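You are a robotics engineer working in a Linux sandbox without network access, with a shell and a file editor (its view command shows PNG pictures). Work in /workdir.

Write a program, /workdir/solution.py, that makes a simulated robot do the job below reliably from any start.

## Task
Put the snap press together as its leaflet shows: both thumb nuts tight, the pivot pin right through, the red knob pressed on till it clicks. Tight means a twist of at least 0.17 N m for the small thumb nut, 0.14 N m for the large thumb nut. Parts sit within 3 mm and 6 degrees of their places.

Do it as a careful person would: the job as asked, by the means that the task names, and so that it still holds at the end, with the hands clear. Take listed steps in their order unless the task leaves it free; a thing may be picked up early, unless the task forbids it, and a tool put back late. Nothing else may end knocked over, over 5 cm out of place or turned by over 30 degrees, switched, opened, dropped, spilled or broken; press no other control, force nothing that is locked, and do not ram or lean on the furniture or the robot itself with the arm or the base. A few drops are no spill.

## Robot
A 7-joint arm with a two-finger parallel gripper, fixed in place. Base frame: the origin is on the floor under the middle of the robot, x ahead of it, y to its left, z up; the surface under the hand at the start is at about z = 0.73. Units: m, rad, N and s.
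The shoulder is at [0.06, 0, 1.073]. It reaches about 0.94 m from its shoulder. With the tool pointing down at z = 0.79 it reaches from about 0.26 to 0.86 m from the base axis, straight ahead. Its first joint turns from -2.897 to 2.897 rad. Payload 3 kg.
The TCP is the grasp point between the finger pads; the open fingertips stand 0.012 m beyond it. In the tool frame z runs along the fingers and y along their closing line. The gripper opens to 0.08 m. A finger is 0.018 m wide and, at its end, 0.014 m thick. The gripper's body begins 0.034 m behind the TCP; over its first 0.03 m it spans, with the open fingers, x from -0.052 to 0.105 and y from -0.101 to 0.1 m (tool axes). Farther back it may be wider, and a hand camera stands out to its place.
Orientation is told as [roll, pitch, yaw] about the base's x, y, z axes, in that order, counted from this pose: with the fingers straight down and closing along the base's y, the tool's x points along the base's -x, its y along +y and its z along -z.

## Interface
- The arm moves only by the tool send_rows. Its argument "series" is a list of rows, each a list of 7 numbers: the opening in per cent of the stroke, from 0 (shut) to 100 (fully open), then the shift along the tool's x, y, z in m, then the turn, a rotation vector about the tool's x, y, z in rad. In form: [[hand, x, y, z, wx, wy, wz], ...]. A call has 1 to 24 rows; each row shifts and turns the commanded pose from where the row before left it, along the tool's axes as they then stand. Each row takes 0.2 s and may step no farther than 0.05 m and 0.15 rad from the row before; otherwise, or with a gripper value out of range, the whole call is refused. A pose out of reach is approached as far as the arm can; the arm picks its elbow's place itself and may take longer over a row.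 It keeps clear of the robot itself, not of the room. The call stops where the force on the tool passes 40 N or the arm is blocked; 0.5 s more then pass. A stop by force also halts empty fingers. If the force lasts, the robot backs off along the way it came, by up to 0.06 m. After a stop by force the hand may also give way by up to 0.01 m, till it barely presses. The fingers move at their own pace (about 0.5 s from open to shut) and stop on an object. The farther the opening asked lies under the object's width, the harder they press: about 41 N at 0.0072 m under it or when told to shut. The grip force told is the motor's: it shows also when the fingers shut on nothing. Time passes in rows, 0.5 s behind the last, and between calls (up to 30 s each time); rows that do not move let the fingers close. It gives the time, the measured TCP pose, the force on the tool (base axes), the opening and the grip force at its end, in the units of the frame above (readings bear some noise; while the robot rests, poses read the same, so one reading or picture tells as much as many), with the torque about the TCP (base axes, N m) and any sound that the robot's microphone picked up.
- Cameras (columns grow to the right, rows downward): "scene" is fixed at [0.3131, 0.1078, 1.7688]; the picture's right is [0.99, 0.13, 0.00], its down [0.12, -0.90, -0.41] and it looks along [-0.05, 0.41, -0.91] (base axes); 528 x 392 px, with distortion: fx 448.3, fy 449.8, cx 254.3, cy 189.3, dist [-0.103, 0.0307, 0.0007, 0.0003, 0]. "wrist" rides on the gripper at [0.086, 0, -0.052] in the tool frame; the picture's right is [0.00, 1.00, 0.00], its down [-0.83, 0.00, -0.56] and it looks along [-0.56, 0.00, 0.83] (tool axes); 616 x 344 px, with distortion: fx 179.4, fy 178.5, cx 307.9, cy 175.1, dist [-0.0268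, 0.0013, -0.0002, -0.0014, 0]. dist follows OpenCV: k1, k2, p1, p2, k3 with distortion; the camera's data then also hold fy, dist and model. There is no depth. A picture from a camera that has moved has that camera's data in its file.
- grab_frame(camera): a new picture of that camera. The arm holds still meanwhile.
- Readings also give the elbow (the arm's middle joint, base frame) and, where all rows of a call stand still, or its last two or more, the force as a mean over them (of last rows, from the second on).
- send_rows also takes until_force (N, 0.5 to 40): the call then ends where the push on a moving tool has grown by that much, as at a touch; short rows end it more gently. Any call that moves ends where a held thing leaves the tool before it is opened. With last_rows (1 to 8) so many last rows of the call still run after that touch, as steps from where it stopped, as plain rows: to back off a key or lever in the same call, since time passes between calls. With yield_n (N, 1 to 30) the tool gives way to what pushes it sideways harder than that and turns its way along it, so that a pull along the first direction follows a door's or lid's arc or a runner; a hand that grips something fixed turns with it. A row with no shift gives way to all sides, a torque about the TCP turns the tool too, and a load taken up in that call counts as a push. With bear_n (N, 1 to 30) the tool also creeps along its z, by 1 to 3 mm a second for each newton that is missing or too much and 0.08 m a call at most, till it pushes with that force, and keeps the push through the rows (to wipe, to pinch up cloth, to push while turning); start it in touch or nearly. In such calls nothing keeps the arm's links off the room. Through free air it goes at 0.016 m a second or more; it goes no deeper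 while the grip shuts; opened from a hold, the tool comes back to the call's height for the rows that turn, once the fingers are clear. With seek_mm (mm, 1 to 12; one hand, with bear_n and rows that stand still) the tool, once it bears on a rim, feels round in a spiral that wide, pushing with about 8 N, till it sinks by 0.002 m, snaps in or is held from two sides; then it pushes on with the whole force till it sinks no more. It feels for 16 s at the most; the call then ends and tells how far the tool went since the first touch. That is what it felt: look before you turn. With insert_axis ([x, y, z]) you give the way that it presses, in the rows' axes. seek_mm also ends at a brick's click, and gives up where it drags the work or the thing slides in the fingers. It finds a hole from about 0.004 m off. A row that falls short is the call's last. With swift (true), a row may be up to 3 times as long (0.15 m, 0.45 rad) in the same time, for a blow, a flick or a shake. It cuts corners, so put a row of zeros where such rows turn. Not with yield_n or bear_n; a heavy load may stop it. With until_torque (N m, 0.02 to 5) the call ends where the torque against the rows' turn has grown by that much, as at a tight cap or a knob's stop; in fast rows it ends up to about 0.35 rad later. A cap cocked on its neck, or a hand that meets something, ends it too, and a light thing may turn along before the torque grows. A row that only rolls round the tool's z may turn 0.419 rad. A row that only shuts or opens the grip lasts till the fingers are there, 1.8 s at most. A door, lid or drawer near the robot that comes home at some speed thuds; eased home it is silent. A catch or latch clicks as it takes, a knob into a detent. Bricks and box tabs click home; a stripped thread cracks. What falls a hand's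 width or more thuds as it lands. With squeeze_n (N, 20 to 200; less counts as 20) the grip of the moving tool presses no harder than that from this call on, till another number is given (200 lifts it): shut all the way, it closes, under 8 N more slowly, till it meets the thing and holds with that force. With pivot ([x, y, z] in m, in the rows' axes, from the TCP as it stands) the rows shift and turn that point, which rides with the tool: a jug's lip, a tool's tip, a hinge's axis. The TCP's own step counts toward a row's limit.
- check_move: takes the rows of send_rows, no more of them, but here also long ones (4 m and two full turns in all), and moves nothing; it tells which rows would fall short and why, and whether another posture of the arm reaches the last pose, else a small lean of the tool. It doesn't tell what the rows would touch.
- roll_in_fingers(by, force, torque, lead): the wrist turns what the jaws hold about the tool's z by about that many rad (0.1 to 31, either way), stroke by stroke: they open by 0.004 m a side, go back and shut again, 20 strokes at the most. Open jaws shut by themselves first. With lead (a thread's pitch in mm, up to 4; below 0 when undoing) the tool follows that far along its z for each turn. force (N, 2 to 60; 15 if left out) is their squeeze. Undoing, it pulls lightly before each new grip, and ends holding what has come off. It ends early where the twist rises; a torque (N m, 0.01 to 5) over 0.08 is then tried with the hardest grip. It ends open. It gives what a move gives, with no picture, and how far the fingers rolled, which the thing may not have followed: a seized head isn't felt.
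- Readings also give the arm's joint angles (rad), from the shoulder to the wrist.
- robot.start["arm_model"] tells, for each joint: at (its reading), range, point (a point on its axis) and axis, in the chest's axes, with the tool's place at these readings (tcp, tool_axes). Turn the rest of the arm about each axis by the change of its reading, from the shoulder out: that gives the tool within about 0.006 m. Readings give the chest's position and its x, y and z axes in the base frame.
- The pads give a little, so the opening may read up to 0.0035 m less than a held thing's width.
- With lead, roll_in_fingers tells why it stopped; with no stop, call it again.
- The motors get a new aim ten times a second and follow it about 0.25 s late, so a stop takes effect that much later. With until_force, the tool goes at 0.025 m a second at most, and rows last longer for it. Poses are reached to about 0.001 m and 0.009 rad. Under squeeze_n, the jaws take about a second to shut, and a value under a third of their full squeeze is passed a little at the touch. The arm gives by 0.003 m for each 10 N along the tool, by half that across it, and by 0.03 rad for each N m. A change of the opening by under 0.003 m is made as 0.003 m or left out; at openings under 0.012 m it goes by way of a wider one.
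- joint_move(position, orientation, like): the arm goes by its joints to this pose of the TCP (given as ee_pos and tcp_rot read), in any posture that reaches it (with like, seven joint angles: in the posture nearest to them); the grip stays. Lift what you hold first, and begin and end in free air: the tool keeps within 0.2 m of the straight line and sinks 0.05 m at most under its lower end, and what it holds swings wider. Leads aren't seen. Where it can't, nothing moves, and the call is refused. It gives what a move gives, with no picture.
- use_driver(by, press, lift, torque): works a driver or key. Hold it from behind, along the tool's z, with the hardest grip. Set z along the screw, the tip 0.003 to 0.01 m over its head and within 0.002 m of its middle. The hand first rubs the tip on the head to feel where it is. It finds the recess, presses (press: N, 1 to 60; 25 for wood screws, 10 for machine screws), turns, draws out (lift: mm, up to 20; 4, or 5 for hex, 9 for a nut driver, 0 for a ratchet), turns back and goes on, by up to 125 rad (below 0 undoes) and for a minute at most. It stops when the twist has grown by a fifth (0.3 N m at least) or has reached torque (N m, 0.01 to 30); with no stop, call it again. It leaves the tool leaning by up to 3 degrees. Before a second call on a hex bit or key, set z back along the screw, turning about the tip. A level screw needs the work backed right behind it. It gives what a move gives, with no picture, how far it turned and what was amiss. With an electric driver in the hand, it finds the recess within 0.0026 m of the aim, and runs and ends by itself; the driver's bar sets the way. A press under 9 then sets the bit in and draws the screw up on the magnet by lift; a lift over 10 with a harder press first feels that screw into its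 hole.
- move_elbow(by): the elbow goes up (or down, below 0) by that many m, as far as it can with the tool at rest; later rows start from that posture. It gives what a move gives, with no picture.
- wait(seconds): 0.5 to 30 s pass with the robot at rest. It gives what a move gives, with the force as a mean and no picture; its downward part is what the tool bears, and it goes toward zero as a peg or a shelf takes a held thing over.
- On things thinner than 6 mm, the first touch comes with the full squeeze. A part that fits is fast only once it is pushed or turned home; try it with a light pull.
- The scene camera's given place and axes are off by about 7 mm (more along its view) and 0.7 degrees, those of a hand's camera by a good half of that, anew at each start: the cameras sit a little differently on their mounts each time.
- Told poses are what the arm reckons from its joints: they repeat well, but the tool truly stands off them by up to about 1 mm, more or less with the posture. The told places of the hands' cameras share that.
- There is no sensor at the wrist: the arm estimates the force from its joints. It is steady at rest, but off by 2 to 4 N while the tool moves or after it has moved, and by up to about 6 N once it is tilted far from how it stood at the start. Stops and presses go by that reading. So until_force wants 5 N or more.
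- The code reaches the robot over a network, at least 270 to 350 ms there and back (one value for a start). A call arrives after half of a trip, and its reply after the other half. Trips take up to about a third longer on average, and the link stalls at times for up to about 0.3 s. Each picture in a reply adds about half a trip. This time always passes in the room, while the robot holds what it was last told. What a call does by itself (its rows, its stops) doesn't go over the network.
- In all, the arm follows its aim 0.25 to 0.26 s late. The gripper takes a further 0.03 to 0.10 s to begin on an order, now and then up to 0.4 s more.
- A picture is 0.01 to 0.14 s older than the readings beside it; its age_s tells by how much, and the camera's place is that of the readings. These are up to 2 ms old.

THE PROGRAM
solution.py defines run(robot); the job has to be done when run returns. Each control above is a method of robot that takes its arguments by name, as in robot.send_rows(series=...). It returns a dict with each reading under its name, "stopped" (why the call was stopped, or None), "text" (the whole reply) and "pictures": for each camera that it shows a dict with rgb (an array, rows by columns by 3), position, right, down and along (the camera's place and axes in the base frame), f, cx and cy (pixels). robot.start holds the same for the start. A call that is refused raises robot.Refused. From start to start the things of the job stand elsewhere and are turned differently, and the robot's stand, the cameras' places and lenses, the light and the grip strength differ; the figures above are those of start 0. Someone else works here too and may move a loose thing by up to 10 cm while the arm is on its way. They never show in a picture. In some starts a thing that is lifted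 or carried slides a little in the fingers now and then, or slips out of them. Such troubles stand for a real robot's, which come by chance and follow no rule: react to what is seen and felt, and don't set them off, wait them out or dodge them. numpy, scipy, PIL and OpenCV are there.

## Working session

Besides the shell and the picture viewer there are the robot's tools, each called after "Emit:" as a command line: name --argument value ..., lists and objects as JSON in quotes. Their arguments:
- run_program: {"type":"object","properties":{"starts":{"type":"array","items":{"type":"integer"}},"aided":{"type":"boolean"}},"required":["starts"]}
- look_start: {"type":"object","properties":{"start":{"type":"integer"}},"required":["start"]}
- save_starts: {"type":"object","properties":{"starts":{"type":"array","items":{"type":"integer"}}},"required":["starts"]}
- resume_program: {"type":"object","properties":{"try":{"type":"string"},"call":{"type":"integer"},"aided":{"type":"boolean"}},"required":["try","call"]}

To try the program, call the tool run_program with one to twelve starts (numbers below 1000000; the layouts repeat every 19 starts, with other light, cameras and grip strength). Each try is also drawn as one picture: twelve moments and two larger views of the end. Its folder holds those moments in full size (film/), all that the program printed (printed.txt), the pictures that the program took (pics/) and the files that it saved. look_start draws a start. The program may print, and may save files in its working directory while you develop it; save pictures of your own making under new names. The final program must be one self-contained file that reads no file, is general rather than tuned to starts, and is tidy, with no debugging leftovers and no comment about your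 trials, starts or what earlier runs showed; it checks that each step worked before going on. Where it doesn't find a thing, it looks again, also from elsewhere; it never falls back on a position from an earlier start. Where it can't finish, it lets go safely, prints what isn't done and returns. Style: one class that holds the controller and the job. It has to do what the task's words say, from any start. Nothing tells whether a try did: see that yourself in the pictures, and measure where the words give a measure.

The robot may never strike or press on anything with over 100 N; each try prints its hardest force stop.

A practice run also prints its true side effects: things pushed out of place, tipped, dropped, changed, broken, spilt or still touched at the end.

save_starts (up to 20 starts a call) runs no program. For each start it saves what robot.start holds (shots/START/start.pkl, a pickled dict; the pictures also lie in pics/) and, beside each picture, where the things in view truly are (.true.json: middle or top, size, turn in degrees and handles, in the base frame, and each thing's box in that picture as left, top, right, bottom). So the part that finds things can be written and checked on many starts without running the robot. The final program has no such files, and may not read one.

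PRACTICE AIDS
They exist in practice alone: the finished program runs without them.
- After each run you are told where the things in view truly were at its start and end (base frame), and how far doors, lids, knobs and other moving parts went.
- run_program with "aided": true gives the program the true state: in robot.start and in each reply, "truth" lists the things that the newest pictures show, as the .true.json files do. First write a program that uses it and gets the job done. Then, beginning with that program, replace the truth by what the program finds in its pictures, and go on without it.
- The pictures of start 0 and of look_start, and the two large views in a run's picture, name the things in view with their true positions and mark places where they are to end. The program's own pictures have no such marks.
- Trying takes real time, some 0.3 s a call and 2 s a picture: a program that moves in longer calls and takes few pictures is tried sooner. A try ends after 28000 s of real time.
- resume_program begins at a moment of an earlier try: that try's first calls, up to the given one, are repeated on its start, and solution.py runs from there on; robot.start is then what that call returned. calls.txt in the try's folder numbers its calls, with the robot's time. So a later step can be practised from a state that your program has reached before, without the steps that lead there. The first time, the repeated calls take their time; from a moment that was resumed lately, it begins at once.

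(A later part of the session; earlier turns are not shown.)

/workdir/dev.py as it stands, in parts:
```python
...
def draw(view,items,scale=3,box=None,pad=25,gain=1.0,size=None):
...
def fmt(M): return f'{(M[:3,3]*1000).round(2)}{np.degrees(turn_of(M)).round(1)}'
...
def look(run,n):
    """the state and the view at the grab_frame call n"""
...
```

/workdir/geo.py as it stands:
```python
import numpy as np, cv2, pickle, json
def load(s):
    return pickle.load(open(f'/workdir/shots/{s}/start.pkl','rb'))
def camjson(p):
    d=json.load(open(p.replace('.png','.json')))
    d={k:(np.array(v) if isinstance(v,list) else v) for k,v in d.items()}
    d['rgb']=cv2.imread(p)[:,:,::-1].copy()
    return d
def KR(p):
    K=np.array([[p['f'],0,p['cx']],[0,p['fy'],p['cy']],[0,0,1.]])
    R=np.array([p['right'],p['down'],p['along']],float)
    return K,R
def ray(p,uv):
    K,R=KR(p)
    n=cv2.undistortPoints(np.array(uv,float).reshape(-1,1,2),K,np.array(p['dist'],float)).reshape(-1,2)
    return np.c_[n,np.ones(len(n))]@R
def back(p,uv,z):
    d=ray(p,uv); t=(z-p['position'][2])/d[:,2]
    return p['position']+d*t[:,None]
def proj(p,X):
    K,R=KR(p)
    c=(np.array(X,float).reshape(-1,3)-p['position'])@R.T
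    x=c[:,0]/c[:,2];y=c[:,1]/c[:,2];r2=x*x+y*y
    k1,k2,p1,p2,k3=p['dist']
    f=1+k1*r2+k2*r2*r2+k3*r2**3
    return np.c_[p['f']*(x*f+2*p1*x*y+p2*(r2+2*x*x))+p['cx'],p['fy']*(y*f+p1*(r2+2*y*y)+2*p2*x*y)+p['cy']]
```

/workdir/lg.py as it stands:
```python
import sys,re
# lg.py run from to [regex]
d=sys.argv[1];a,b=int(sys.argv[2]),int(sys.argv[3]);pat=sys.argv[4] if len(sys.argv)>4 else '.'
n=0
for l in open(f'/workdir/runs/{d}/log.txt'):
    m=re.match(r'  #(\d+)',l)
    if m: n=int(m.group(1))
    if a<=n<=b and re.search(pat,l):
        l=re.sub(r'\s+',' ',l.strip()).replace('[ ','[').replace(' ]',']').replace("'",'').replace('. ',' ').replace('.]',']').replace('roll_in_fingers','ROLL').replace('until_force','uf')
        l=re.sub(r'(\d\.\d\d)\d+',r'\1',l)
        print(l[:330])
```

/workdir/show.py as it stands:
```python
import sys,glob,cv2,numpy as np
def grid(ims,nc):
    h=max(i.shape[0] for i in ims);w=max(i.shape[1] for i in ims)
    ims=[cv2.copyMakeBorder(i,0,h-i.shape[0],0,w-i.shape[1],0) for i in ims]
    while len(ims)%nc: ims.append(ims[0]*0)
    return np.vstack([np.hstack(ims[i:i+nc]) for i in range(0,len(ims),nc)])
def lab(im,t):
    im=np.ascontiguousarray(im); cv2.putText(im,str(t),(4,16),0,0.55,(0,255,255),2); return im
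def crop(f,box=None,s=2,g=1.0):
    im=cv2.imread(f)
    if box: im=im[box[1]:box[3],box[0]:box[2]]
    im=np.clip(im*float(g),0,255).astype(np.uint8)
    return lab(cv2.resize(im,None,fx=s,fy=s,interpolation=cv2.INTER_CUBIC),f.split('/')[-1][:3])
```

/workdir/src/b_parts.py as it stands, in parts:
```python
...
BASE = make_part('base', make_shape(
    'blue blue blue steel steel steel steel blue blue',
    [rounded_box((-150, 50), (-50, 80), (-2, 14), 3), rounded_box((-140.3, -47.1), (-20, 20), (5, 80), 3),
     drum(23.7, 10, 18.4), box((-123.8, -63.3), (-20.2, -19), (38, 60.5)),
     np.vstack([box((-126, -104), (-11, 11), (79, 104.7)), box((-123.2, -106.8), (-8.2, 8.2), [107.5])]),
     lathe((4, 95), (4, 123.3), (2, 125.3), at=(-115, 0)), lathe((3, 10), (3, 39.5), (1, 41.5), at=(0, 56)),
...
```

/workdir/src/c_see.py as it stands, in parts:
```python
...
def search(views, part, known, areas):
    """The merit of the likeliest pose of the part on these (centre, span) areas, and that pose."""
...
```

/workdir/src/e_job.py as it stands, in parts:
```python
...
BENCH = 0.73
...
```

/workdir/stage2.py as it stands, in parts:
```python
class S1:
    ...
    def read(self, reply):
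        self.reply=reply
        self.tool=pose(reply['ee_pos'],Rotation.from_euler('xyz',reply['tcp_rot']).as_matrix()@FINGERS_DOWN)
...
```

Emit:
run_program --starts '[19,20,21,22,23,24,25,26,27,28]'

```text
start 19: the program ran to its end; ended at 2956 s after 1163 calls; force stops 1, the hardest at 40 N; side effects: none; picture: runs/017_start19/film.png
truly, at the start (base frame, m): die holder middle [0.079, 0.58, 0.74], turned 83.0 degrees; lower die middle [0.151, 0.618, 0.741], turned 105.0 degrees; hem guide middle [0.327, 0.443, 0.743], turned -38.0 degrees; press head middle [0.266, 0.725, 0.774], turned 175.0 degrees; return spring middle [0.664, 0.498, 0.743], turned 62.0 degrees; press ram middle [0.481, 0.715, 0.748], turned 109.0 degrees; press lever middle [0.478, 0.345, 0.745], turned 97.0 degrees; pivot pin middle [0.665, 0.365, 0.76], turned -56.0 degrees; small thumb nut middle [0.309, 0.596, 0.739], turned -137.0 degrees; large thumb nut middle [0.367, 0.519, 0.739], turned -19.0 degrees; palm knob middle [0.577, 0.486, 0.743], turned -60.0 degrees
truly, at the end (base frame, m): die holder middle [0.488, 0.538, 0.754], turned 83.0 degrees; lower die middle [0.488, 0.538, 0.764], turned 105.0 degrees; hem guide middle [0.524, 0.573, 0.757], turned -45.0 degrees; press head middle [0.446, 0.582, 0.854], turned -43.0 degrees; return spring middle [0.491, 0.543, 0.851], turned 124.0 degrees; press ram middle [0.481, 0.715, 0.748], turned 109.0 degrees; press lever middle [0.478, 0.345, 0.745], turned 97.0 degrees; pivot pin middle [0.665, 0.365, 0.76], turned -56.0 degrees; small thumb nut middle [0.528, 0.577, 0.765], turned -169.0 degrees; large thumb nut middle [0.407, 0.619, 0.847], turned -108.0 degrees; palm knob middle [0.177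, 0.48, 0.743], turned -60.0 degrees; snap press leaflet middle [0.627, 0.752, 0.863], turned -47.0 degrees
Setback: the small thumb nut does not get tight
Setback: the press ram has something in the way of the fingers
Setback: the press ram has something in the way of the fingers
Setback: the way is blocked: stopped in row 1: the arm was blocked (hand on something outside); the commanded pose is now the measured one
Setback: the way is blocked: stopped in row 1: the arm was blocked (hand on something outside); the commanded pose is now the measured one
Setback: the press ram has something in the way of the fingers
Setback: the press ram has something in the way of the fingers
Setback: the press ram has something in the way of the fingers
Setback: the way is blocked: stopped in row 1: the arm was blocked (hand on something outside); the commanded pose is now the measured one
Setback: the way is blocked: stopped in row 1: the arm was blocked (hand on something outside); the commanded pose is now the measured one
Setback: the way is blocked: stopped in row 12: the force on the tool passed its limit at 40 N (the readings are from after the stop); the commanded pose is now the measured one
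Setback: the press ram has something in the way of the fingers
Setback: the press ram has something in the way of the fingers
Setback: the press ram has something in the way of the fingers
Setback: the press ram has something in the way of the fingers
Setback: the press ram has something in the way of the fingers
Setback: the press ram has something in the way of the fingers
Setback: the press ram has something in the way of the fingers
Setback: the way is blocked: stopped in row 1: the arm was blocked (hand on something outside); the commanded pose is now the measured one
Setback: the press ram has something in the way of the fingers
Not done: fit the press ram, fit the press lever, fit the pivot pin, fasten the pivot pin, fit the palm knob.

start 20: the program ran to its end; ended at 1820 s after 764 calls; force stops 13, the hardest at 40 N; side effects: none; picture: runs/017_start20/film.png
truly, at the start (base frame, m): die holder middle [0.717, 0.228, 0.74], turned 112.0 degrees; lower die middle [0.495, 0.021, 0.741], turned -108.0 degrees; hem guide middle [0.547, 0.122, 0.743], turned -173.0 degrees; press head middle [0.599, 0.419, 0.774], turned 24.0 degrees; return spring middle [0.77, -0.131, 0.743], turned 149.0 degrees; press ram middle [0.586, -0.271, 0.772], turned 3.0 degrees; press lever middle [0.589, -0.14, 0.745], turned -76.0 degrees; pivot pin middle [0.685, -0.293, 0.76], turned -105.0 degrees; small thumb nut middle [0.548, 0.196, 0.739], turned -113.0 degrees; large thumb nut middle [0.555, 0.013, 0.739], turned 112.0 degrees; palm knob middle [0.443, -0.212, 0.743], turned -117.0 degrees; cone holder middle [0.535, -0.46, 0.75], turned -90.0 degrees; tool stand middle [0.692, -0.268, 0.753], turned -105.0 degrees; cone holder middle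 [0.535, -0.528, 0.75], turned -90.0 degrees; cone seat middle [0.68, -0.412, 0.735], turned -90.0 degrees; cone seat middle [0.635, -0.49, 0.735], turned -90.0 degrees
truly, at the end (base frame, m): die holder middle [0.675, -0.015, 0.754], turned 171.0 degrees; hem guide middle [0.727, -0.014, 0.757], turned -90.0 degrees; press head middle [0.674, 0.046, 0.854], turned -91.0 degrees; return spring middle [0.674, -0.017, 0.851], turned -151.0 degrees; press ram middle [0.663, -0.059, 0.757], turned -47.0 degrees; press lever middle [0.589, -0.14, 0.745], turned -76.0 degrees; pivot pin middle [0.685, -0.293, 0.76], turned -105.0 degrees; small thumb nut middle [0.731, -0.015, 0.765], turned -129.0 degrees; large thumb nut middle [0.675, 0.1, 0.847], turned 174.0 degrees; palm knob middle [0.443, -0.212, 0.743], turned -117.0 degrees; snap press leaflet middle [0.918, 0.011, 0.863], turned -90.0 degrees; tool stand middle [0.692, -0.268, 0.753], turned -105.0 degrees
stopped in row 21: the force on the tool passed its limit at 40 N (the readings are from after the stop); the commanded pose is now the measured one
Setback: the way is blocked: stopped in row 7: the force on the tool passed its limit at 40 N (the readings are from after the stop); the commanded pose is now the measured one
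Setback: the way is blocked: stopped in row 7: the force on the tool passed its limit at 40 N (the readings are from after the stop); the commanded pose is now the measured one
Setback: the way is blocked: stopped in row 7: the force on the tool passed its limit at 40 N (the readings are from after the stop); the commanded pose is now the measured one
Setback: the way is blocked: stopped in row 7: the force on the tool passed its limit at 40 N (the readings are from after the stop); the commanded pose is now the measured one
Setback: the way is blocked: stopped in row 7: the force on the tool passed its limit at 40 N (the readings are from after the stop); the commanded pose is now the measured one
Setback: the press ram is not in sight
Setback: the way is blocked: stopped in row 2: the force on the tool passed its limit at 40 N (the readings are from after the stop); the commanded pose is now the measured one
Setback: the way is blocked: stopped in row 7: the force on the tool passed its limit at 40 N (the readings are from after the stop); the commanded pose is now the measured one
Setback: the press ram is not in sight
Setback: the way is blocked: stopped in row 2: the force on the tool passed its limit at 40 N (the readings are from after the stop); the commanded pose is now the measured one
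Setback: the way is blocked: stopped in row 7: the force on the tool passed its limit at 40 N (the readings are from after the stop); the commanded pose is now the measured one
Setback: the press ram is not in sight
Setback: the way is blocked: stopped in row 2: the force on the tool passed its limit at 40 N (the readings are from after the stop); the commanded pose is now the measured one
Setback: the way is blocked: stopped in row 7: the force on the tool passed its limit at 40 N (the readings are from after the stop); the commanded pose is now the measured one
Setback: the way is blocked: stopped in row 7: the force on the tool passed its limit at 40 N (the readings are from after the stop); the commanded pose is now the measured one
Not done: fit the press ram, fit the press lever, fit the pivot pin, fasten the pivot pin, fit the palm knob.

start 21: the program ran to its end; ended at 1133 s after 499 calls; force stops 0; side effects: none; picture: runs/017_start21/film.png
truly, at the start (base frame, m): die holder middle [0.568, -0.047, 0.74], turned 59.0 degrees; lower die middle [0.369, -0.131, 0.741], turned 48.0 degrees; hem guide middle [0.569, 0.317, 0.743], turned 129.0 degrees; press head middle [0.638, 0.185, 0.774], turned -107.0 degrees; return spring middle [0.484, 0.009, 0.743], turned -43.0 degrees; press ram middle [0.573, -0.186, 0.772], turned -105.0 degrees; press lever middle [0.552, -0.384, 0.745], turned -33.0 degrees; pivot pin middle [0.702, -0.266, 0.76], turned -87.0 degrees; small thumb nut middle [0.503, 0.076, 0.739], turned 50.0 degrees; large thumb nut middle [0.516, -0.179, 0.739], turned -72.0 degrees; palm knob middle [0.597, -0.112, 0.743], turned 42.0 degrees; cone holder middle [0.535, -0.51, 0.75], turned -90.0 degrees
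truly, at the end (base frame, m): die holder middle [0.675, -0.065, 0.754], turned -17.0 degrees; hem guide middle [0.726, -0.065, 0.757], turned -90.0 degrees; press head middle [0.675, -0.005, 0.855], turned -90.0 degrees; press ram middle [0.675, -0.065, 0.833], turned -60.0 degrees; press lever middle [0.675, -0.082, 0.889], turned -90.0 degrees; pivot pin middle [0.67, -0.007, 0.887], turned -90.0 degrees; small thumb nut middle [0.731, -0.065, 0.765], turned 9.0 degrees; large thumb nut middle [0.675, 0.05, 0.847], turned 169.0 degrees; palm knob middle [0.676, -0.155, 0.905], turned 101.0 degrees; tool stand middle [0.701, -0.24, 0.753], turned -87.0 degrees; snap press leaflet middle [0.924, 0.033, 0.863], turned -92.0 degrees; cone seat middle [0.68, -0.462, 0.735], turned -90.0 degrees; cone seat middle [0.77, -0.462, 0.735], turned -90.0 degrees
The press is put together.

start 22: the program ran to its end; ended at 2199 s after 953 calls; force stops 0; side effects: none; picture: runs/017_start22/film.png
truly, at the start (base frame, m): die holder middle [0.349, 0.675, 0.74], turned 163.0 degrees; lower die middle [0.646, 0.496, 0.741], turned -35.0 degrees; hem guide middle [0.256, 0.648, 0.743], turned -79.0 degrees; press head middle [0.371, 0.811, 0.774], turned 119.0 degrees; return spring middle [0.46, 0.714, 0.743], turned 149.0 degrees; press ram middle [0.399, 0.502, 0.772], turned -33.0 degrees; press lever middle [0.467, 0.322, 0.745], turned -168.0 degrees; pivot pin middle [0.725, 0.363, 0.76], turned -10.0 degrees; small thumb nut middle [0.353, 0.416, 0.739], turned -83.0 degrees; large thumb nut middle [0.442, 0.457, 0.739], turned 149.0 degrees; palm knob middle [0.618, 0.31, 0.743], turned 45.0 degrees
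truly, at the end (base frame, m): die holder middle [0.559, 0.538, 0.754], turned -168.0 degrees; hem guide middle [0.595, 0.573, 0.757], turned -45.0 degrees; press head middle [0.516, 0.58, 0.855], turned -45.0 degrees; return spring middle [0.56, 0.537, 0.85], turned -166.0 degrees; press ram middle [0.559, 0.537, 0.833], turned -16.0 degrees; press lever middle [0.571, 0.526, 0.889], turned -44.0 degrees; pivot pin middle [0.514, 0.574, 0.887], turned -44.0 degrees; small thumb nut middle [0.598, 0.577, 0.765], turned -177.0 degrees; large thumb nut middle [0.477, 0.619, 0.847], turned -30.0 degrees; palm knob middle [0.624, 0.475, 0.904], turned 91.0 degrees; tool stand middle [0.699, 0.367, 0.753], turned -10.0 degrees; snap press leaflet middle [0.76, 0.677, 0.863], turned -42.0 degrees; cone seat middle [0.843, 0.26, 0.735], turned -45.0 degrees
Setback: the small thumb nut does not get tight
The press is put together.

start 23: the program ran to its end; ended at 975 s after 430 calls; force stops 0; side effects: none; picture: runs/017_start23/film.png
truly, at the start (base frame, m): die holder middle [0.351, 0.406, 0.74], turned -109.0 degrees; lower die middle [0.751, 0.522, 0.741], turned -121.0 degrees; hem guide middle [0.246, 0.571, 0.743], turned 23.0 degrees; press head middle [0.424, 0.647, 0.774], turned -153.0 degrees; return spring middle [0.732, 0.441, 0.743], turned 143.0 degrees; press ram middle [0.59, 0.479, 0.786], turned -175.0 degrees; press lever middle [0.683, 0.334, 0.745], turned -131.0 degrees; pivot pin middle [0.786, 0.262, 0.76], turned -28.0 degrees; small thumb nut middle [0.359, 0.525, 0.739], turned 50.0 degrees; large thumb nut middle [0.526, 0.415, 0.739], turned 100.0 degrees; palm knob middle [0.646, 0.37, 0.743], turned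 81.0 degrees
truly, at the end (base frame, m): die holder middle [0.629, 0.467, 0.754], turned 161.0 degrees; hem guide middle [0.665, 0.503, 0.757], turned -45.0 degrees; press head middle [0.587, 0.509, 0.855], turned -45.0 degrees; return spring middle [0.63, 0.467, 0.85], turned -67.0 degrees; press ram middle [0.63, 0.467, 0.833], turned 170.0 degrees; press lever middle [0.642, 0.455, 0.889], turned -44.0 degrees; pivot pin middle [0.585, 0.504, 0.887], turned -45.0 degrees; small thumb nut middle [0.669, 0.506, 0.765], turned -34.0 degrees; large thumb nut middle [0.548, 0.548, 0.847], turned 147.0 degrees; palm knob middle [0.695, 0.404, 0.905], turned 6.0 degrees; tool stand middle [0.763, 0.274, 0.753], turned -28.0 degrees; snap press leaflet middle [0.763, 0.684, 0.863], turned -45.0 degrees; cone seat middle [0.914, 0.19, 0.735], turned -45.0 degrees; cone seat middle [0.977, 0.253, 0.735], turned -45.0 degrees
The press is put together.

start 24: the program ran to its end; ended at 1942 s after 818 calls; force stops 0; side effects: none; picture: runs/017_start24/film.png
truly, at the start (base frame, m): die holder middle [0.784, 0.054, 0.74], turned -56.0 degrees; lower die middle [0.476, 0.343, 0.741], turned 80.0 degrees; hem guide middle [0.667, 0.257, 0.743], turned 159.0 degrees; press head middle [0.395, 0.154, 0.774], turned -113.0 degrees; return spring middle [0.574, 0.149, 0.743], turned 105.0 degrees; press ram middle [0.71, -0.247, 0.772], turned 73.0 degrees; press lever middle [0.602, -0.205, 0.745], turned 70.0 degrees; pivot pin middle [0.725, -0.168, 0.76], turned -121.0 degrees; small thumb nut middle [0.523, 0.15, 0.739], turned 37.0 degrees; large thumb nut middle [0.494, -0.024, 0.739], turned 11.0 degrees; palm knob middle [0.475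, -0.096, 0.743], turned -28.0 degrees; tool stand middle [0.738, -0.146, 0.753], turned -121.0 degrees
truly, at the end (base frame, m): die holder middle [0.675, 0.035, 0.754], turned 19.0 degrees; lower die middle [0.676, 0.035, 0.764], turned 50.0 degrees; hem guide middle [0.726, 0.035, 0.757], turned -89.0 degrees; press head middle [0.675, 0.095, 0.855], turned -90.0 degrees; return spring middle [0.676, 0.034, 0.85], turned -5.0 degrees; press ram middle [0.676, 0.035, 0.833], turned 88.0 degrees; press lever middle [0.676, 0.018, 0.889], turned -89.0 degrees; pivot pin middle [0.67, 0.093, 0.887], turned -90.0 degrees; small thumb nut middle [0.731, 0.035, 0.765], turned -14.0 degrees; large thumb nut middle [0.675, 0.15, 0.847], turned 87.0 degrees; palm knob middle [0.677, -0.055, 0.905], turned 107.0 degrees; tool stand middle [0.738, -0.146, 0.753], turned -121.0 degrees; snap press leaflet middle [0.927, 0.068, 0.863], turned -89.0 degrees
Setback: the small thumb nut does not get tight
Setback: the return spring is not where it was
The press is put together.

start 25: the program ran to its end; ended at 1196 s after 618 calls; force stops 0; side effects: none; picture: runs/017_start25/film.png
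truly, at the start (base frame, m): die holder middle [0.284, 0.41, 0.74], turned 37.0 degrees; lower die middle [0.528, 0.348, 0.741], turned -112.0 degrees; hem guide middle [0.321, 0.502, 0.743], turned 106.0 degrees; press head middle [0.268, 0.79, 0.774], turned 62.0 degrees; return spring middle [0.423, 0.463, 0.743], turned 65.0 degrees; press ram middle [0.569, 0.601, 0.772], turned 38.0 degrees; press lever middle [0.543, 0.236, 0.745], turned -154.0 degrees; pivot pin middle [0.702, 0.354, 0.76], turned -30.0 degrees; small thumb nut middle [0.462, 0.413, 0.739], turned 168.0 degrees; large thumb nut middle [0.41, 0.387, 0.739], turned 126.0 degrees; palm knob middle [0.655, 0.475, 0.743], turned 93.0 degrees
truly, at the end (base frame, m): die holder middle [0.284, 0.41, 0.74], turned 37.0 degrees; lower die middle [0.528, 0.348, 0.741], turned -112.0 degrees; hem guide middle [0.321, 0.502, 0.743], turned 106.0 degrees; press head middle [0.268, 0.79, 0.774], turned 62.0 degrees; return spring middle [0.423, 0.463, 0.743], turned 65.0 degrees; press ram middle [0.569, 0.601, 0.772], turned 38.0 degrees; press lever middle [0.543, 0.236, 0.745], turned -154.0 degrees; pivot pin middle [0.702, 0.354, 0.76], turned -30.0 degrees; small thumb nut middle [0.462, 0.413, 0.739], turned 168.0 degrees; large thumb nut middle [0.41, 0.387, 0.739], turned 126.0 degrees; palm knob middle [0.655, 0.475, 0.743], turned 93.0 degrees; tool stand middle [0.679, 0.367, 0.753], turned -30.0 degrees; cone seat middle [0.808, 0.225, 0.735], turned -45.0 degrees; cone holder middle [0.739, 0.088, 0.75], turned -45.0 degrees; cone seat middle [0.871, 0.288, 0.735], turned -45.0 degrees; cone seat middle [0.831, 0.138, 0.735], turned -45.0 degrees
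Setback: the base of the press is not where it seemed to be
Setback: the base of the press is not where it seemed to be
Setback: the base of the press is not where it seemed to be
Setback: the base of the press is not where it seemed to be
Setback: the base of the press is not where it seemed to be
Setback: the base of the press is not where it seemed to be
Setback: the base of the press is not where it seemed to be
Setback: the base of the press is not where it seemed to be
Setback: the base of the press is not where it seemed to be
Setback: the base of the press is not where it seemed to be
Setback: the base of the press is not where it seemed to be
Setback: the base of the press is not where it seemed to be
Setback: the base of the press is not where it seemed to be
Setback: the base of the press is not where it seemed to be
Setback: the base of the press is not where it seemed to be
Setback: the base of the press is not where it seemed to be
Setback: the base of the press is not where it seemed to be
Setback: the base of the press is not where it seemed to be
Setback: the base of the press is not where it seemed to be
Setback: the base of the press is not where it seemed to be
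Not done: fit the die holder, fit the lower die, fit the hem guide, fit the small thumb nut, fasten the small thumb nut, fit the press head, fit the large thumb nut, fasten the large thumb nut, fit the return spring, fit the press ram, fit the press lever, fit the pivot pin, fasten the pivot pin, fit the palm knob.

start 26: the program ran to its end; ended at 1927 s after 759 calls; force stops 0; side effects: none; picture: runs/017_start26/film.png
truly, at the start (base frame, m): die holder middle [0.325, 0.653, 0.74], turned -109.0 degrees; lower die middle [0.561, 0.623, 0.741], turned -140.0 degrees; hem guide middle [0.144, 0.632, 0.743], turned 61.0 degrees; press head middle [0.235, 0.81, 0.774], turned -140.0 degrees; return spring middle [0.233, 0.483, 0.743], turned -93.0 degrees; press ram middle [0.557, 0.332, 0.772], turned -160.0 degrees; press lever middle [0.349, 0.413, 0.745], turned 139.0 degrees; pivot pin middle [0.599, 0.405, 0.76], turned -28.0 degrees; small thumb nut middle [0.365, 0.533, 0.739], turned -87.0 degrees; large thumb nut middle [0.436, 0.423, 0.739], turned -160.0 degrees; palm knob middle [0.479, 0.307, 0.743], turned 40.0 degrees; tool stand middle [0.576, 0.417, 0.753], turned -28.0 degrees
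truly, at the end (base frame, m): die holder middle [0.488, 0.538, 0.754], turned 29.0 degrees; hem guide middle [0.524, 0.573, 0.757], turned -45.0 degrees; press head middle [0.445, 0.581, 0.854], turned -45.0 degrees; return spring middle [0.489, 0.537, 0.851], turned 132.0 degrees; press ram middle [0.488, 0.538, 0.834], turned -130.0 degrees; press lever middle [0.423, 0.473, 0.737], turned 116.0 degrees; pivot pin middle [0.599, 0.405, 0.76], turned -28.0 degrees; small thumb nut middle [0.528, 0.577, 0.765], turned 61.0 degrees; large thumb nut middle [0.407, 0.619, 0.847], turned -129.0 degrees; palm knob middle [0.479, 0.307, 0.743], turned 40.0 degrees; tool stand middle [0.576, 0.417, 0.753], turned -28.0 degrees; snap press leaflet middle [0.635, 0.735, 0.863], turned -45.0 degrees
Setback: the small thumb nut slipped out of the fingers
Setback: the press lever slipped out of the fingers
Setback: the press lever lies where the hand cannot get at it
Setback: the press lever lies where the hand cannot get at it
Setback: the press lever lies where the hand cannot get at it
Setback: the press lever lies where the hand cannot get at it
Setback: the press lever lies where the hand cannot get at it
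Setback: the press lever lies where the hand cannot get at it
Setback: the press lever lies where the hand cannot get at it
Setback: the press lever lies where the hand cannot get at it
Setback: the press lever lies where the hand cannot get at it
Setback: the press lever lies where the hand cannot get at it
Setback: the press lever lies where the hand cannot get at it
Setback: the press lever lies where the hand cannot get at it
Setback: the press lever lies where the hand cannot get at it
Setback: the press lever lies where the hand cannot get at it
Setback: the press lever lies where the hand cannot get at it
Setback: the press lever lies where the hand cannot get at it
Setback: the press lever lies where the hand cannot get at it
Setback: the press lever lies where the hand cannot get at it
Not done: fit the press lever, fit the pivot pin, fasten the pivot pin, fit the palm knob.

start 27: the program ran to its end; ended at 1211 s after 618 calls; force stops 0; side effects: none; picture: runs/017_start27/film.png
truly, at the start (base frame, m): die holder middle [0.457, 0.063, 0.74], turned -58.0 degrees; lower die middle [0.716, 0.297, 0.741], turned 74.0 degrees; hem guide middle [0.775, 0.134, 0.743], turned 115.0 degrees; press head middle [0.548, 0.255, 0.774], turned -19.0 degrees; return spring middle [0.68, -0.245, 0.743], turned -118.0 degrees; press ram middle [0.619, -0.013, 0.772], turned 80.0 degrees; press lever middle [0.549, -0.225, 0.745], turned 175.0 degrees; pivot pin middle [0.774, -0.231, 0.76], turned -70.0 degrees; small thumb nut middle [0.666, 0.153, 0.739], turned -108.0 degrees; large thumb nut middle [0.544, -0.107, 0.739], turned 6.0 degrees; palm knob middle [0.612, -0.082, 0.743], turned 14.0 degrees
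truly, at the end (base frame, m): die holder middle [0.457, 0.063, 0.74], turned -58.0 degrees; lower die middle [0.716, 0.297, 0.741], turned 74.0 degrees; hem guide middle [0.775, 0.134, 0.743], turned 115.0 degrees; press head middle [0.548, 0.255, 0.774], turned -19.0 degrees; return spring middle [0.68, -0.245, 0.743], turned -118.0 degrees; press ram middle [0.619, -0.013, 0.772], turned 80.0 degrees; press lever middle [0.549, -0.225, 0.745], turned 175.0 degrees; pivot pin middle [0.774, -0.231, 0.76], turned -70.0 degrees; small thumb nut middle [0.666, 0.153, 0.739], turned -108.0 degrees; large thumb nut middle [0.544, -0.107, 0.739], turned 6.0 degrees; palm knob middle [0.612, -0.082, 0.743], turned 14.0 degrees; tool stand middle [0.765, -0.206, 0.753], turned -70.0 degrees; cone seat middle [0.73, -0.462, 0.735], turned -90.0 degrees; cone holder middle [0.585, -0.51, 0.75], turned -90.0 degrees; cone seat middle [0.82, -0.462, 0.735], turned -90.0 degrees; cone seat middle [0.685, -0.54, 0.735], turned -90.0 degrees
Setback: the base of the press is not where it seemed to be
Setback: the base of the press is not where it seemed to be
Setback: the base of the press is not where it seemed to be
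Setback: the base of the press is not where it seemed to be
Setback: the base of the press is not where it seemed to be
Setback: the base of the press is not where it seemed to be
Setback: the base of the press is not where it seemed to be
Setback: the base of the press is not where it seemed to be
Setback: the base of the press is not where it seemed to be
Setback: the base of the press is not where it seemed to be
Setback: the base of the press is not where it seemed to be
Setback: the base of the press is not where it seemed to be
Setback: the base of the press is not where it seemed to be
Setback: the base of the press is not where it seemed to be
Setback: the base of the press is not where it seemed to be
Setback: the base of the press is not where it seemed to be
Setback: the base of the press is not where it seemed to be
Setback: the base of the press is not where it seemed to be
Setback: the base of the press is not where it seemed to be
Setback: the base of the press is not where it seemed to be
Not done: fit the die holder, fit the lower die, fit the hem guide, fit the small thumb nut, fasten the small thumb nut, fit the press head, fit the large thumb nut, fasten the large thumb nut, fit the return spring, fit the press ram, fit the press lever, fit the pivot pin, fasten the pivot pin, fit the palm knob.

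start 28: the program ran to its end; ended at 1728 s after 738 calls; force stops 0; side effects: none; picture: runs/017_start28/film.png
truly, at the start (base frame, m): die holder middle [0.584, 0.124, 0.74], turned -28.0 degrees; lower die middle [0.447, -0.081, 0.741], turned -179.0 degrees; hem guide middle [0.704, 0.213, 0.743], turned 6.0 degrees; press head middle [0.75, 0.322, 0.774], turned -8.0 degrees; return spring middle [0.546, 0.029, 0.743], turned -118.0 degrees; press ram middle [0.558, -0.031, 0.772], turned -149.0 degrees; press lever middle [0.661, -0.116, 0.745], turned 2.0 degrees; pivot pin middle [0.603, -0.284, 0.76], turned -129.0 degrees; small thumb nut middle [0.502, 0.053, 0.739], turned -176.0 degrees; large thumb nut middle [0.51, -0.104, 0.739], turned 160.0 degrees; palm knob middle [0.378, -0.101, 0.743], turned -39.0 degrees
truly, at the end (base frame, m): die holder middle [0.675, -0.015, 0.754], turned 72.0 degrees; hem guide middle [0.726, -0.015, 0.757], turned -90.0 degrees; press head middle [0.675, 0.045, 0.855], turned -90.0 degrees; press ram middle [0.675, -0.015, 0.833], turned -133.0 degrees; press lever middle [0.676, -0.032, 0.889], turned -89.0 degrees; pivot pin middle [0.669, 0.043, 0.887], turned -89.0 degrees; small thumb nut middle [0.731, -0.015, 0.765], turned 171.0 degrees; large thumb nut middle [0.675, 0.1, 0.847], turned -51.0 degrees; palm knob middle [0.677, -0.105, 0.905], turned 50.0 degrees; tool stand middle [0.62, -0.264, 0.753], turned -129.0 degrees; snap press leaflet middle [0.915, 0.058, 0.863], turned -88.0 degrees; cone seat middle [0.68, -0.412, 0.735], turned -90.0 degrees; cone seat middle [0.77, -0.412, 0.735], turned -90.0 degrees
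The press is put together.
```

```bash
cd /workdir; for s in 25 27; do python3 lg.py 017_start$s 0 32 | cut -c1-170; done; grep -h "search base" runs/017_start*/log.txt | awk '{print $3}' | head -0; for s in 19 20 21 22 23 24 26 28; do grep "search base" runs/017_start$s/log.txt | cut -c1-60 | tr '\n' ' '; echo; done
```

```text
search base 2.22 [517.97 515.92 731.95][-0 0 -44.6] 1.5s
#2 t6 17 p=[534.6 219.4 951.9] F=[-0.3 -1.9 0.3] Tz=0.00 w=79.9/0
#5 t11 11 p=[349.3 402.1 952.2] F=[0.6 -0.7 -0.5] Tz=-0.02 w=79.9/0
#8 t16 11 p=[164.4 584.4 953] F=[0 -0.5 -0.2] Tz=0.07 w=79.9/0
#11 t22 17 p=[475.8 557.4 901.8] F=[0.2 -0.4 0.1] Tz=0.03 w=79.9/0
#14 t28 15 p=[490.2 544.3 901.5] F=[0.2 -1.2 -1.3] Tz=-0.10 w=79.9/0
#17 t34 17 p=[475.1 558 902.2] F=[0.4 -1.3 -0.2] Tz=-0.19 w=79.9/0
#20 t40 20 p=[247.4 668.6 972.4] F=[0.2 -0.6 -1.1] Tz=-0.02 w=79.9/0
#23 t45 11 p=[433 485.9 971.8] F=[-0.7 0.3 -1.2] Tz=0.02 w=79.9/0
#26 t50 11 p=[618.6 304.7 971.1] F=[-0.3 -0.1 -1.2] Tz=0.07 w=79.9/0
search base 1.48 [520.53 500.56 731.95][-0 -0 -49.2] 1.3s
!! work the base of the press is not where it seemed to be
== recover state 28
#29 t55 3 p=[618.5 304.8 971] F=[-0.3 -0.4 -1.1] Tz=0.04 w=79.9/0
#30 t56 4 p=[619 304 1020.3] F=[-0.6 0.6 -1.4] Tz=-0.02 w=79.9/0
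search base 1.80 [517.94 515.5 731.96][-0 0 -44.7] 1.4s
#32 t64 24 p=[544.1 228.6 1021] F=[0.2 -0.7 -0.8] Tz=-0.16 w=79.9/0
search base 2.08 [716.22 -63.01 731.98][-0 0 -89.9] 1.2s
#2 t7 22 p=[516.6 -283.5 951.6] F=[0.5 3.9 1.1] Tz=0.05 w=80.2/0
#5 t12 11 p=[517.2 -23.3 952.2] F=[0.6 0.9 -0.4] Tz=-0.02 w=80.2/0
#8 t17 11 p=[516.7 236.5 950.9] F=[-2.6 2.2 0.2] Tz=0.01 w=80.2/0
#11 t23 17 p=[715.8 -3.7 902] F=[-0.3 0.9 -1.2] Tz=-0.14 w=80.2/0
#14 t29 15 p=[716 -23 902.3] F=[-0.9 1.9 -0.6] Tz=-0.27 w=80.2/0
#17 t35 17 p=[716.4 -3.3 902.1] F=[-0.1 1.4 -0.6] Tz=-0.04 w=80.2/0
#20 t42 20 p=[635.4 236.6 971.8] F=[-1.7 3.1 0.5] Tz=-0.22 w=80.2/0
#23 t46 11 p=[635.7 -23.1 971.6] F=[0.1 2.2 1] Tz=-0.12 w=80.2/0
#26 t52 11 p=[637 -283.4 972.2] F=[1.7 2.2 -0.6] Tz=-0.31 w=80.2/0
search base 1.49 [723.78 -65.69 731.49][0 -0 -88.8] 1.2s
!! work the base of the press is not where it seemed to be
== recover state 28
#29 t56 3 p=[637 -283.4 972.2] F=[1.8 2.2 -0.6] Tz=-0.30 w=80.2/0
#30 t58 4 p=[636 -283.1 1022] F=[0.2 4.3 0.6] Tz=-0.53 w=80.2/0
search base 2.04 [716.36 -62.88 731.98][-0 0 -89.8] 1.4s
#32 t65 24 p=[531.9 -283.5 1022.8] F=[-0.5 2.7 1.9] Tz=-0.07 w=80.2/0
    search base 2.18 [484.79 528.15 731.96][ -0.    0.  -44.     search base 1.79 [489.36 538.13 732.19][ -0.    0.  -42. 
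    search base 2.16 [678.29 -17.04 732.02][  0.   -0.  -90.     search base 1.86 [674.38 -12.41 731.46][  0.1  -0.1 -89. 
    search base 2.30 [674.04 -69.45 731.98][ -0.    0.  -90.     search base 1.65 [675.7  -67.15 731.92][  0.   -0.  -88. 
    search base 2.16 [557.15 543.67 732.02][  0.   -0.  -44.     search base 1.63 [556.55 537.69 731.53][ -0.    0.  -45. 
    search base 2.05 [647.47 462.79 732.03][  0.   -0.  -44.     search base 1.83 [626.98 468.05 731.27][ -0.   -0.1 -45. 
    search base 2.08 [663.72  50.99 731.95][  0.    0.  -89.     search base 1.66 [673.76  38.72 731.14][  0.    0.  -89. 
    search base 1.93 [486.73 531.91 731.96][ -0.   0. -45.]      search base 2.41 [487.8  537.58 731.88][  0.    0.  -44. 
    search base 2.22 [674.07 -27.55 731.95][  0.    0.  -91.     search base 1.80 [674.75 -14.29 731.15][ -0.    0.  -89. 
```

```bash
cd /workdir && cat > t9.py <<'EOF'
exec(open('dev.py').read())
ims=[]
for s in (25,27):
    run=f'017_start{s}'
    ns=sorted(int(f[-8:-4]) for f in glob.glob(f'runs/{run}/look_*.pkl'))[:10]
    me,v=look(run,ns[0]); m,F=search([v],BASE,[],[(np.array([0.4,0,BENCH]),0.85)]); print(m,fmt(F))
    ims.append(draw(v,[(BASE,F)],box=(0,0,528,344),scale=1.0))
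    for n in (ns[2],ns[5]):
        me,v=look(run,n); ims.append(draw(v,[(BASE,F)],box=(44,0,572,344),scale=1.0))
cv2.imwrite('v/a.png',grid(ims,3))
EOF
python3 t9.py
```

```text
2.218961363969938 [517.94 515.97 731.95][ -0.    0.  -44.6]
2.0802767804535653 [716.22 -63.01 731.98][ -0.    0.  -89.9]
```

View /workdir/v/a.png

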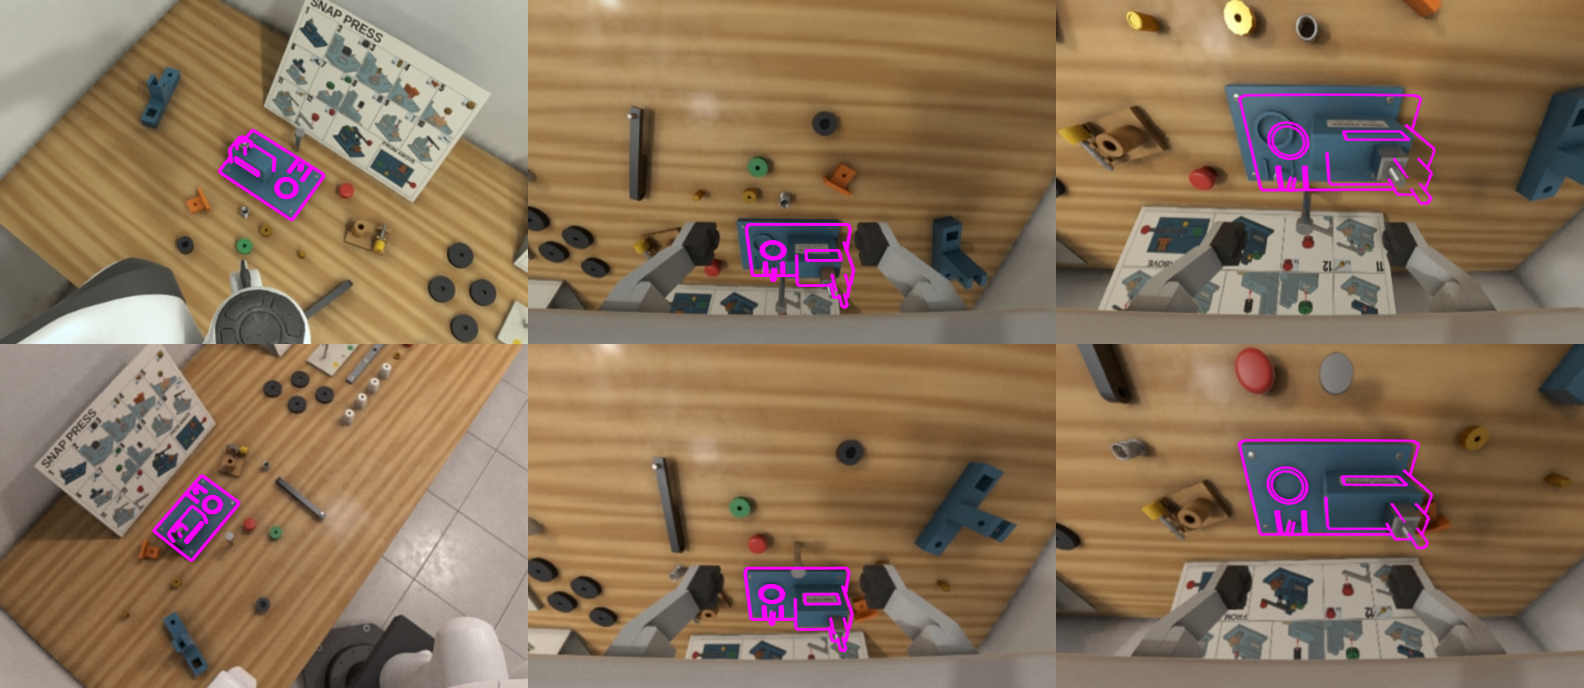

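```bash
cd /workdir && grep -n "==\|!!" runs/017_start20/log.txt | cut -c1-120 | head -24; n=$(grep "== fit press ram" runs/017_start20/log.txt | head -1 | awk '{print $NF}'); python3 lg.py 017_start20 $n $((n+45)) | cut -c1-230
```

```text
29:== fit die holder state 31
34: !! fit die holder the die holder is not where it was
35: !! work  the die holder is not where it was
36:== recover  state 34
39:== find die holder state 36
44:== fit die holder state 45
72:== fit lower die state 67
101:== fit hem guide state 88
120: !! fit hem guide the hem guide slipped out of the fingers
121: !! work  the hem guide slipped out of the fingers
122:== recover  state 99
125:== find hem guide state 101
131:== fit hem guide state 111
183:== fit small thumb nut state 149
197: !! fit small thumb nut the small thumb nut slipped out of the fingers
198: !! work  the small thumb nut slipped out of the fingers
199:== recover  state 160
202:== find small thumb nut state 162
207:== fit small thumb nut state 171
235:== tighten small thumb nut state 193
509:== fit press head state 430
538:== fit large thumb nut state 453
567:== tighten large thumb nut state 474
646:== fit return spring state 534
#556 t1337 16 p=[255.34 -89 123.35] F=[0.6 -0.2 0.5] Tz=-0.03 w=31.8/0
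fit press ram s=0.79 d(tool)=[-0.02 0.19 0.07] r=[0 -0 -0] -> [255.67 -88.86 -0.02][-0 -0.1 89.9]
colour 0.92
#559 t1340 1 p=[255.46 -88.89 109.05] F=[1.6 0.7 1.4] Tz=-0.11 w=31.8/0
#560 t1342 7 {uf: 7} p=[255 -88.48 82.95] F=[1.2 -0.6 0.6] Tz=-0.03 w=31.8/0
advance -> -1.0
fit press ram s=0.79 d(tool)=[0.22 -0.03 0.19] r=[0 -0 -0] -> [255.76 -89.06 -0.21][-0 -0.1 89.9]
colour 0.91
#563 t1345 3 p=[255.4 -88.78 83.35] F=[1.7 -0.6 1.2] Tz=0.02 w=21.0/30
#564 t1347 3 p=[255.06 -89.09 113.25] F=[1.8 -0.1 -0.9] Tz=-0.21 w=21.0/30
#565 t1351 20 p=[-0.64 0.01 242.5] F=[-0.7 -0.2 0.2] Tz=-0.11 w=0.0/24 stopped in row 18: the held thing left the tool; the commanded pose is now the measured one heard: thud
!! fit press ram the press ram slipped out of the fingers
!! work the press ram slipped out of the fingers
== recover state 565
#566 t1352 3 p=[-0.54 0.11 242.5] F=[-0 -0.6 1.2] Tz=-0.16 w=0.0/23
#567 t1354 4 p=[-0.62 -0.31 292.8] F=[1.5 -0.4 -0.2] Tz=-0.18 w=0.0/23
#568 t1359 21 p=[-0.95 -0.57 179.8] F=[1.1 -0.1 0.5] Tz=-0.03 w=80.1/0 stopped in row 21: the force on the tool passed its limit at 40 N (the readings are from after the stop); the commanded pose is now the measured one stops so f
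!! recover the way is blocked: stopped in row 21: the force on the tool passed its limit at 40 N (the readings are from after the stop); the commanded pose is now the measured one
== recover state 568
#569 t1361 3 p=[-0.95 -0.47 179.9] F=[1.3 -0.2 0.3] Tz=-0.03 w=80.1/0 stops so far: 1, the hardest at 40 N
#570 t1362 4 p=[-1.13 -0.69 229.3] F=[1.1 1 -0.2] Tz=-0.32 w=80.1/0 stops so far: 1, the hardest at 40 N
#571 t1365 7 p=[-0.25 1.03 180.1] F=[2.4 -2.6 3.6] Tz=0.02 w=79.8/0 stopped in row 7: the force on the tool passed its limit at 40 N (the readings are from after the stop); the commanded pose is now the measured one stops so far: 
!! recover the way is blocked: stopped in row 7: the force on the tool passed its limit at 40 N (the readings are from after the stop); the commanded pose is now the measured one
== recover state 571
#572 t1366 3 p=[-0.25 1.03 180] F=[2.6 -2.4 3.6] Tz=0.02 w=79.8/0 stops so far: 2, the hardest at 40 N
#573 t1368 4 p=[-0.32 0.61 228.7] F=[0.4 -0.4 -0.6] Tz=-0.16 w=80.1/0 stops so far: 2, the hardest at 40 N
#574 t1370 7 p=[-0.15 -0.07 179.7] F=[1.4 -1 2.5] Tz=-0.01 w=80.1/0 stopped in row 7: the force on the tool passed its limit at 40 N (the readings are from after the stop); the commanded pose is now the measured one stops so far: 
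!! recover the way is blocked: stopped in row 7: the force on the tool passed its limit at 40 N (the readings are from after the stop); the commanded pose is now the measured one
== recover state 574
#575 t1371 3 p=[-0.15 0.03 179.7] F=[1.2 -0.9 2.2] Tz=-0.02 w=80.1/0 stops so far: 3, the hardest at 40 N
#576 t1373 4 p=[-0.33 -0.39 229.8] F=[-0 -0.1 -0] Tz=-0.10 w=80.1/0 stops so far: 3, the hardest at 40 N
#577 t1375 7 p=[0.15 0.53 180] F=[0.9 -1.6 1.5] Tz=0.00 w=80.1/0 stopped in row 7: the force on the tool passed its limit at 40 N (the readings are from after the stop); the commanded pose is now the measured one stops so far: 4, 
!! recover the way is blocked: stopped in row 7: the force on the tool passed its limit at 40 N (the readings are from after the stop); the commanded pose is now the measured one
== recover state 577
#578 t1377 3 p=[0.15 0.53 180.1] F=[0.8 -1.4 1.1] Tz=0.00 w=80.1/0 stops so far: 4, the hardest at 40 N
#579 t1378 4 p=[-0.33 -0.19 229.6] F=[0.5 0.4 0.1] Tz=-0.13 w=80.1/0 stops so far: 4, the hardest at 40 N
#580 t1380 7 p=[-0.25 -0.27 179.9] F=[2.3 -1.4 2.9] Tz=-0.14 w=79.8/0 stopped in row 7: the force on the tool passed its limit at 40 N (the readings are from after the stop); the commanded pose is now the measured one stops so far
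!! recover the way is blocked: stopped in row 7: the force on the tool passed its limit at 40 N (the readings are from after the stop); the commanded pose is now the measured one
== recover state 580
#581 t1382 3 p=[-0.65 -0.17 179.9] F=[1.7 -1 2.4] Tz=-0.14 w=79.8/0 stops so far: 5, the hardest at 40 N
#582 t1384 4 p=[-0.82 0.11 229.3] F=[0.8 -0.3 -0.6] Tz=-0.22 w=80.1/0 stops so far: 5, the hardest at 40 N
#583 t1386 7 p=[-0.65 0.73 179.9] F=[0.6 -1.3 4.3] Tz=-0.12 w=80.1/0 stopped in row 7: the force on the tool passed its limit at 40 N (the readings are from after the stop); the commanded pose is now the measured one stops so far:
!! recover the way is blocked: stopped in row 7: the force on the tool passed its limit at 40 N (the readings are from after the stop); the commanded pose is now the measured one
== recover state 583
#584 t1387 3 p=[-0.65 0.63 179.9] F=[0.6 -1.3 4.5] Tz=-0.13 w=80.1/0 stops so far: 6, the hardest at 40 N
#585 t1389 4 p=[-0.52 0.31 229] F=[1.4 -0.8 1.4] Tz=-0.15 w=80.1/0 stops so far: 6, the hardest at 40 N
#586 t1391 7 p=[-0.05 1.33 178.9] F=[1.9 -3.3 17.1] Tz=0.14 w=79.8/0 stops so far: 6, the hardest at 40 N
register 0.88 [-0 0 -0.4]
refit return spring s=0.69 MOVED from 0.39 d=[-1.88 -0.81 -0.07] r=[-0 -1.2 -0] -> [1.83 -0.26 107.5][1.7 -0.4 149.9] 0.2s
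colour 0.94
inspect -> -0.1
== find press ram state 588
#589 t1397 15 p=[0.59 -1.26 153] F=[0.1 0.6 0.7] Tz=-0.05 w=80.1/0 stops so far: 6, the hardest at 40 N
#592 t1404 21 p=[-0.38 -0.88 197.9] F=[0.8 -0.9 0.7] Tz=-0.07 w=80.1/0 stops so far: 6, the hardest at 40 N
#595 t1410 20 p=[-0.28 -0.88 198.4] F=[0.4 0.6 0] Tz=-0.11 w=80.1/0 stops so far: 6, the hardest at 40 N
search press ram 1.16 [178.87 148.62 4.12][-46.4 59.8 63.6] 6.6s
#598 t1425 24 p=[219.86 -199.86 220.55] F=[-0.3 -0.8 0.4] Tz=-0.18 w=80.1/0 stops so far: 6, the hardest at 40 N
#599 t1426 3 p=[220.16 -199.76 220.55] F=[0.1 -0.8 1] Tz=-0.17 w=80.1/0 stops so far: 6, the hardest at 40 N
```

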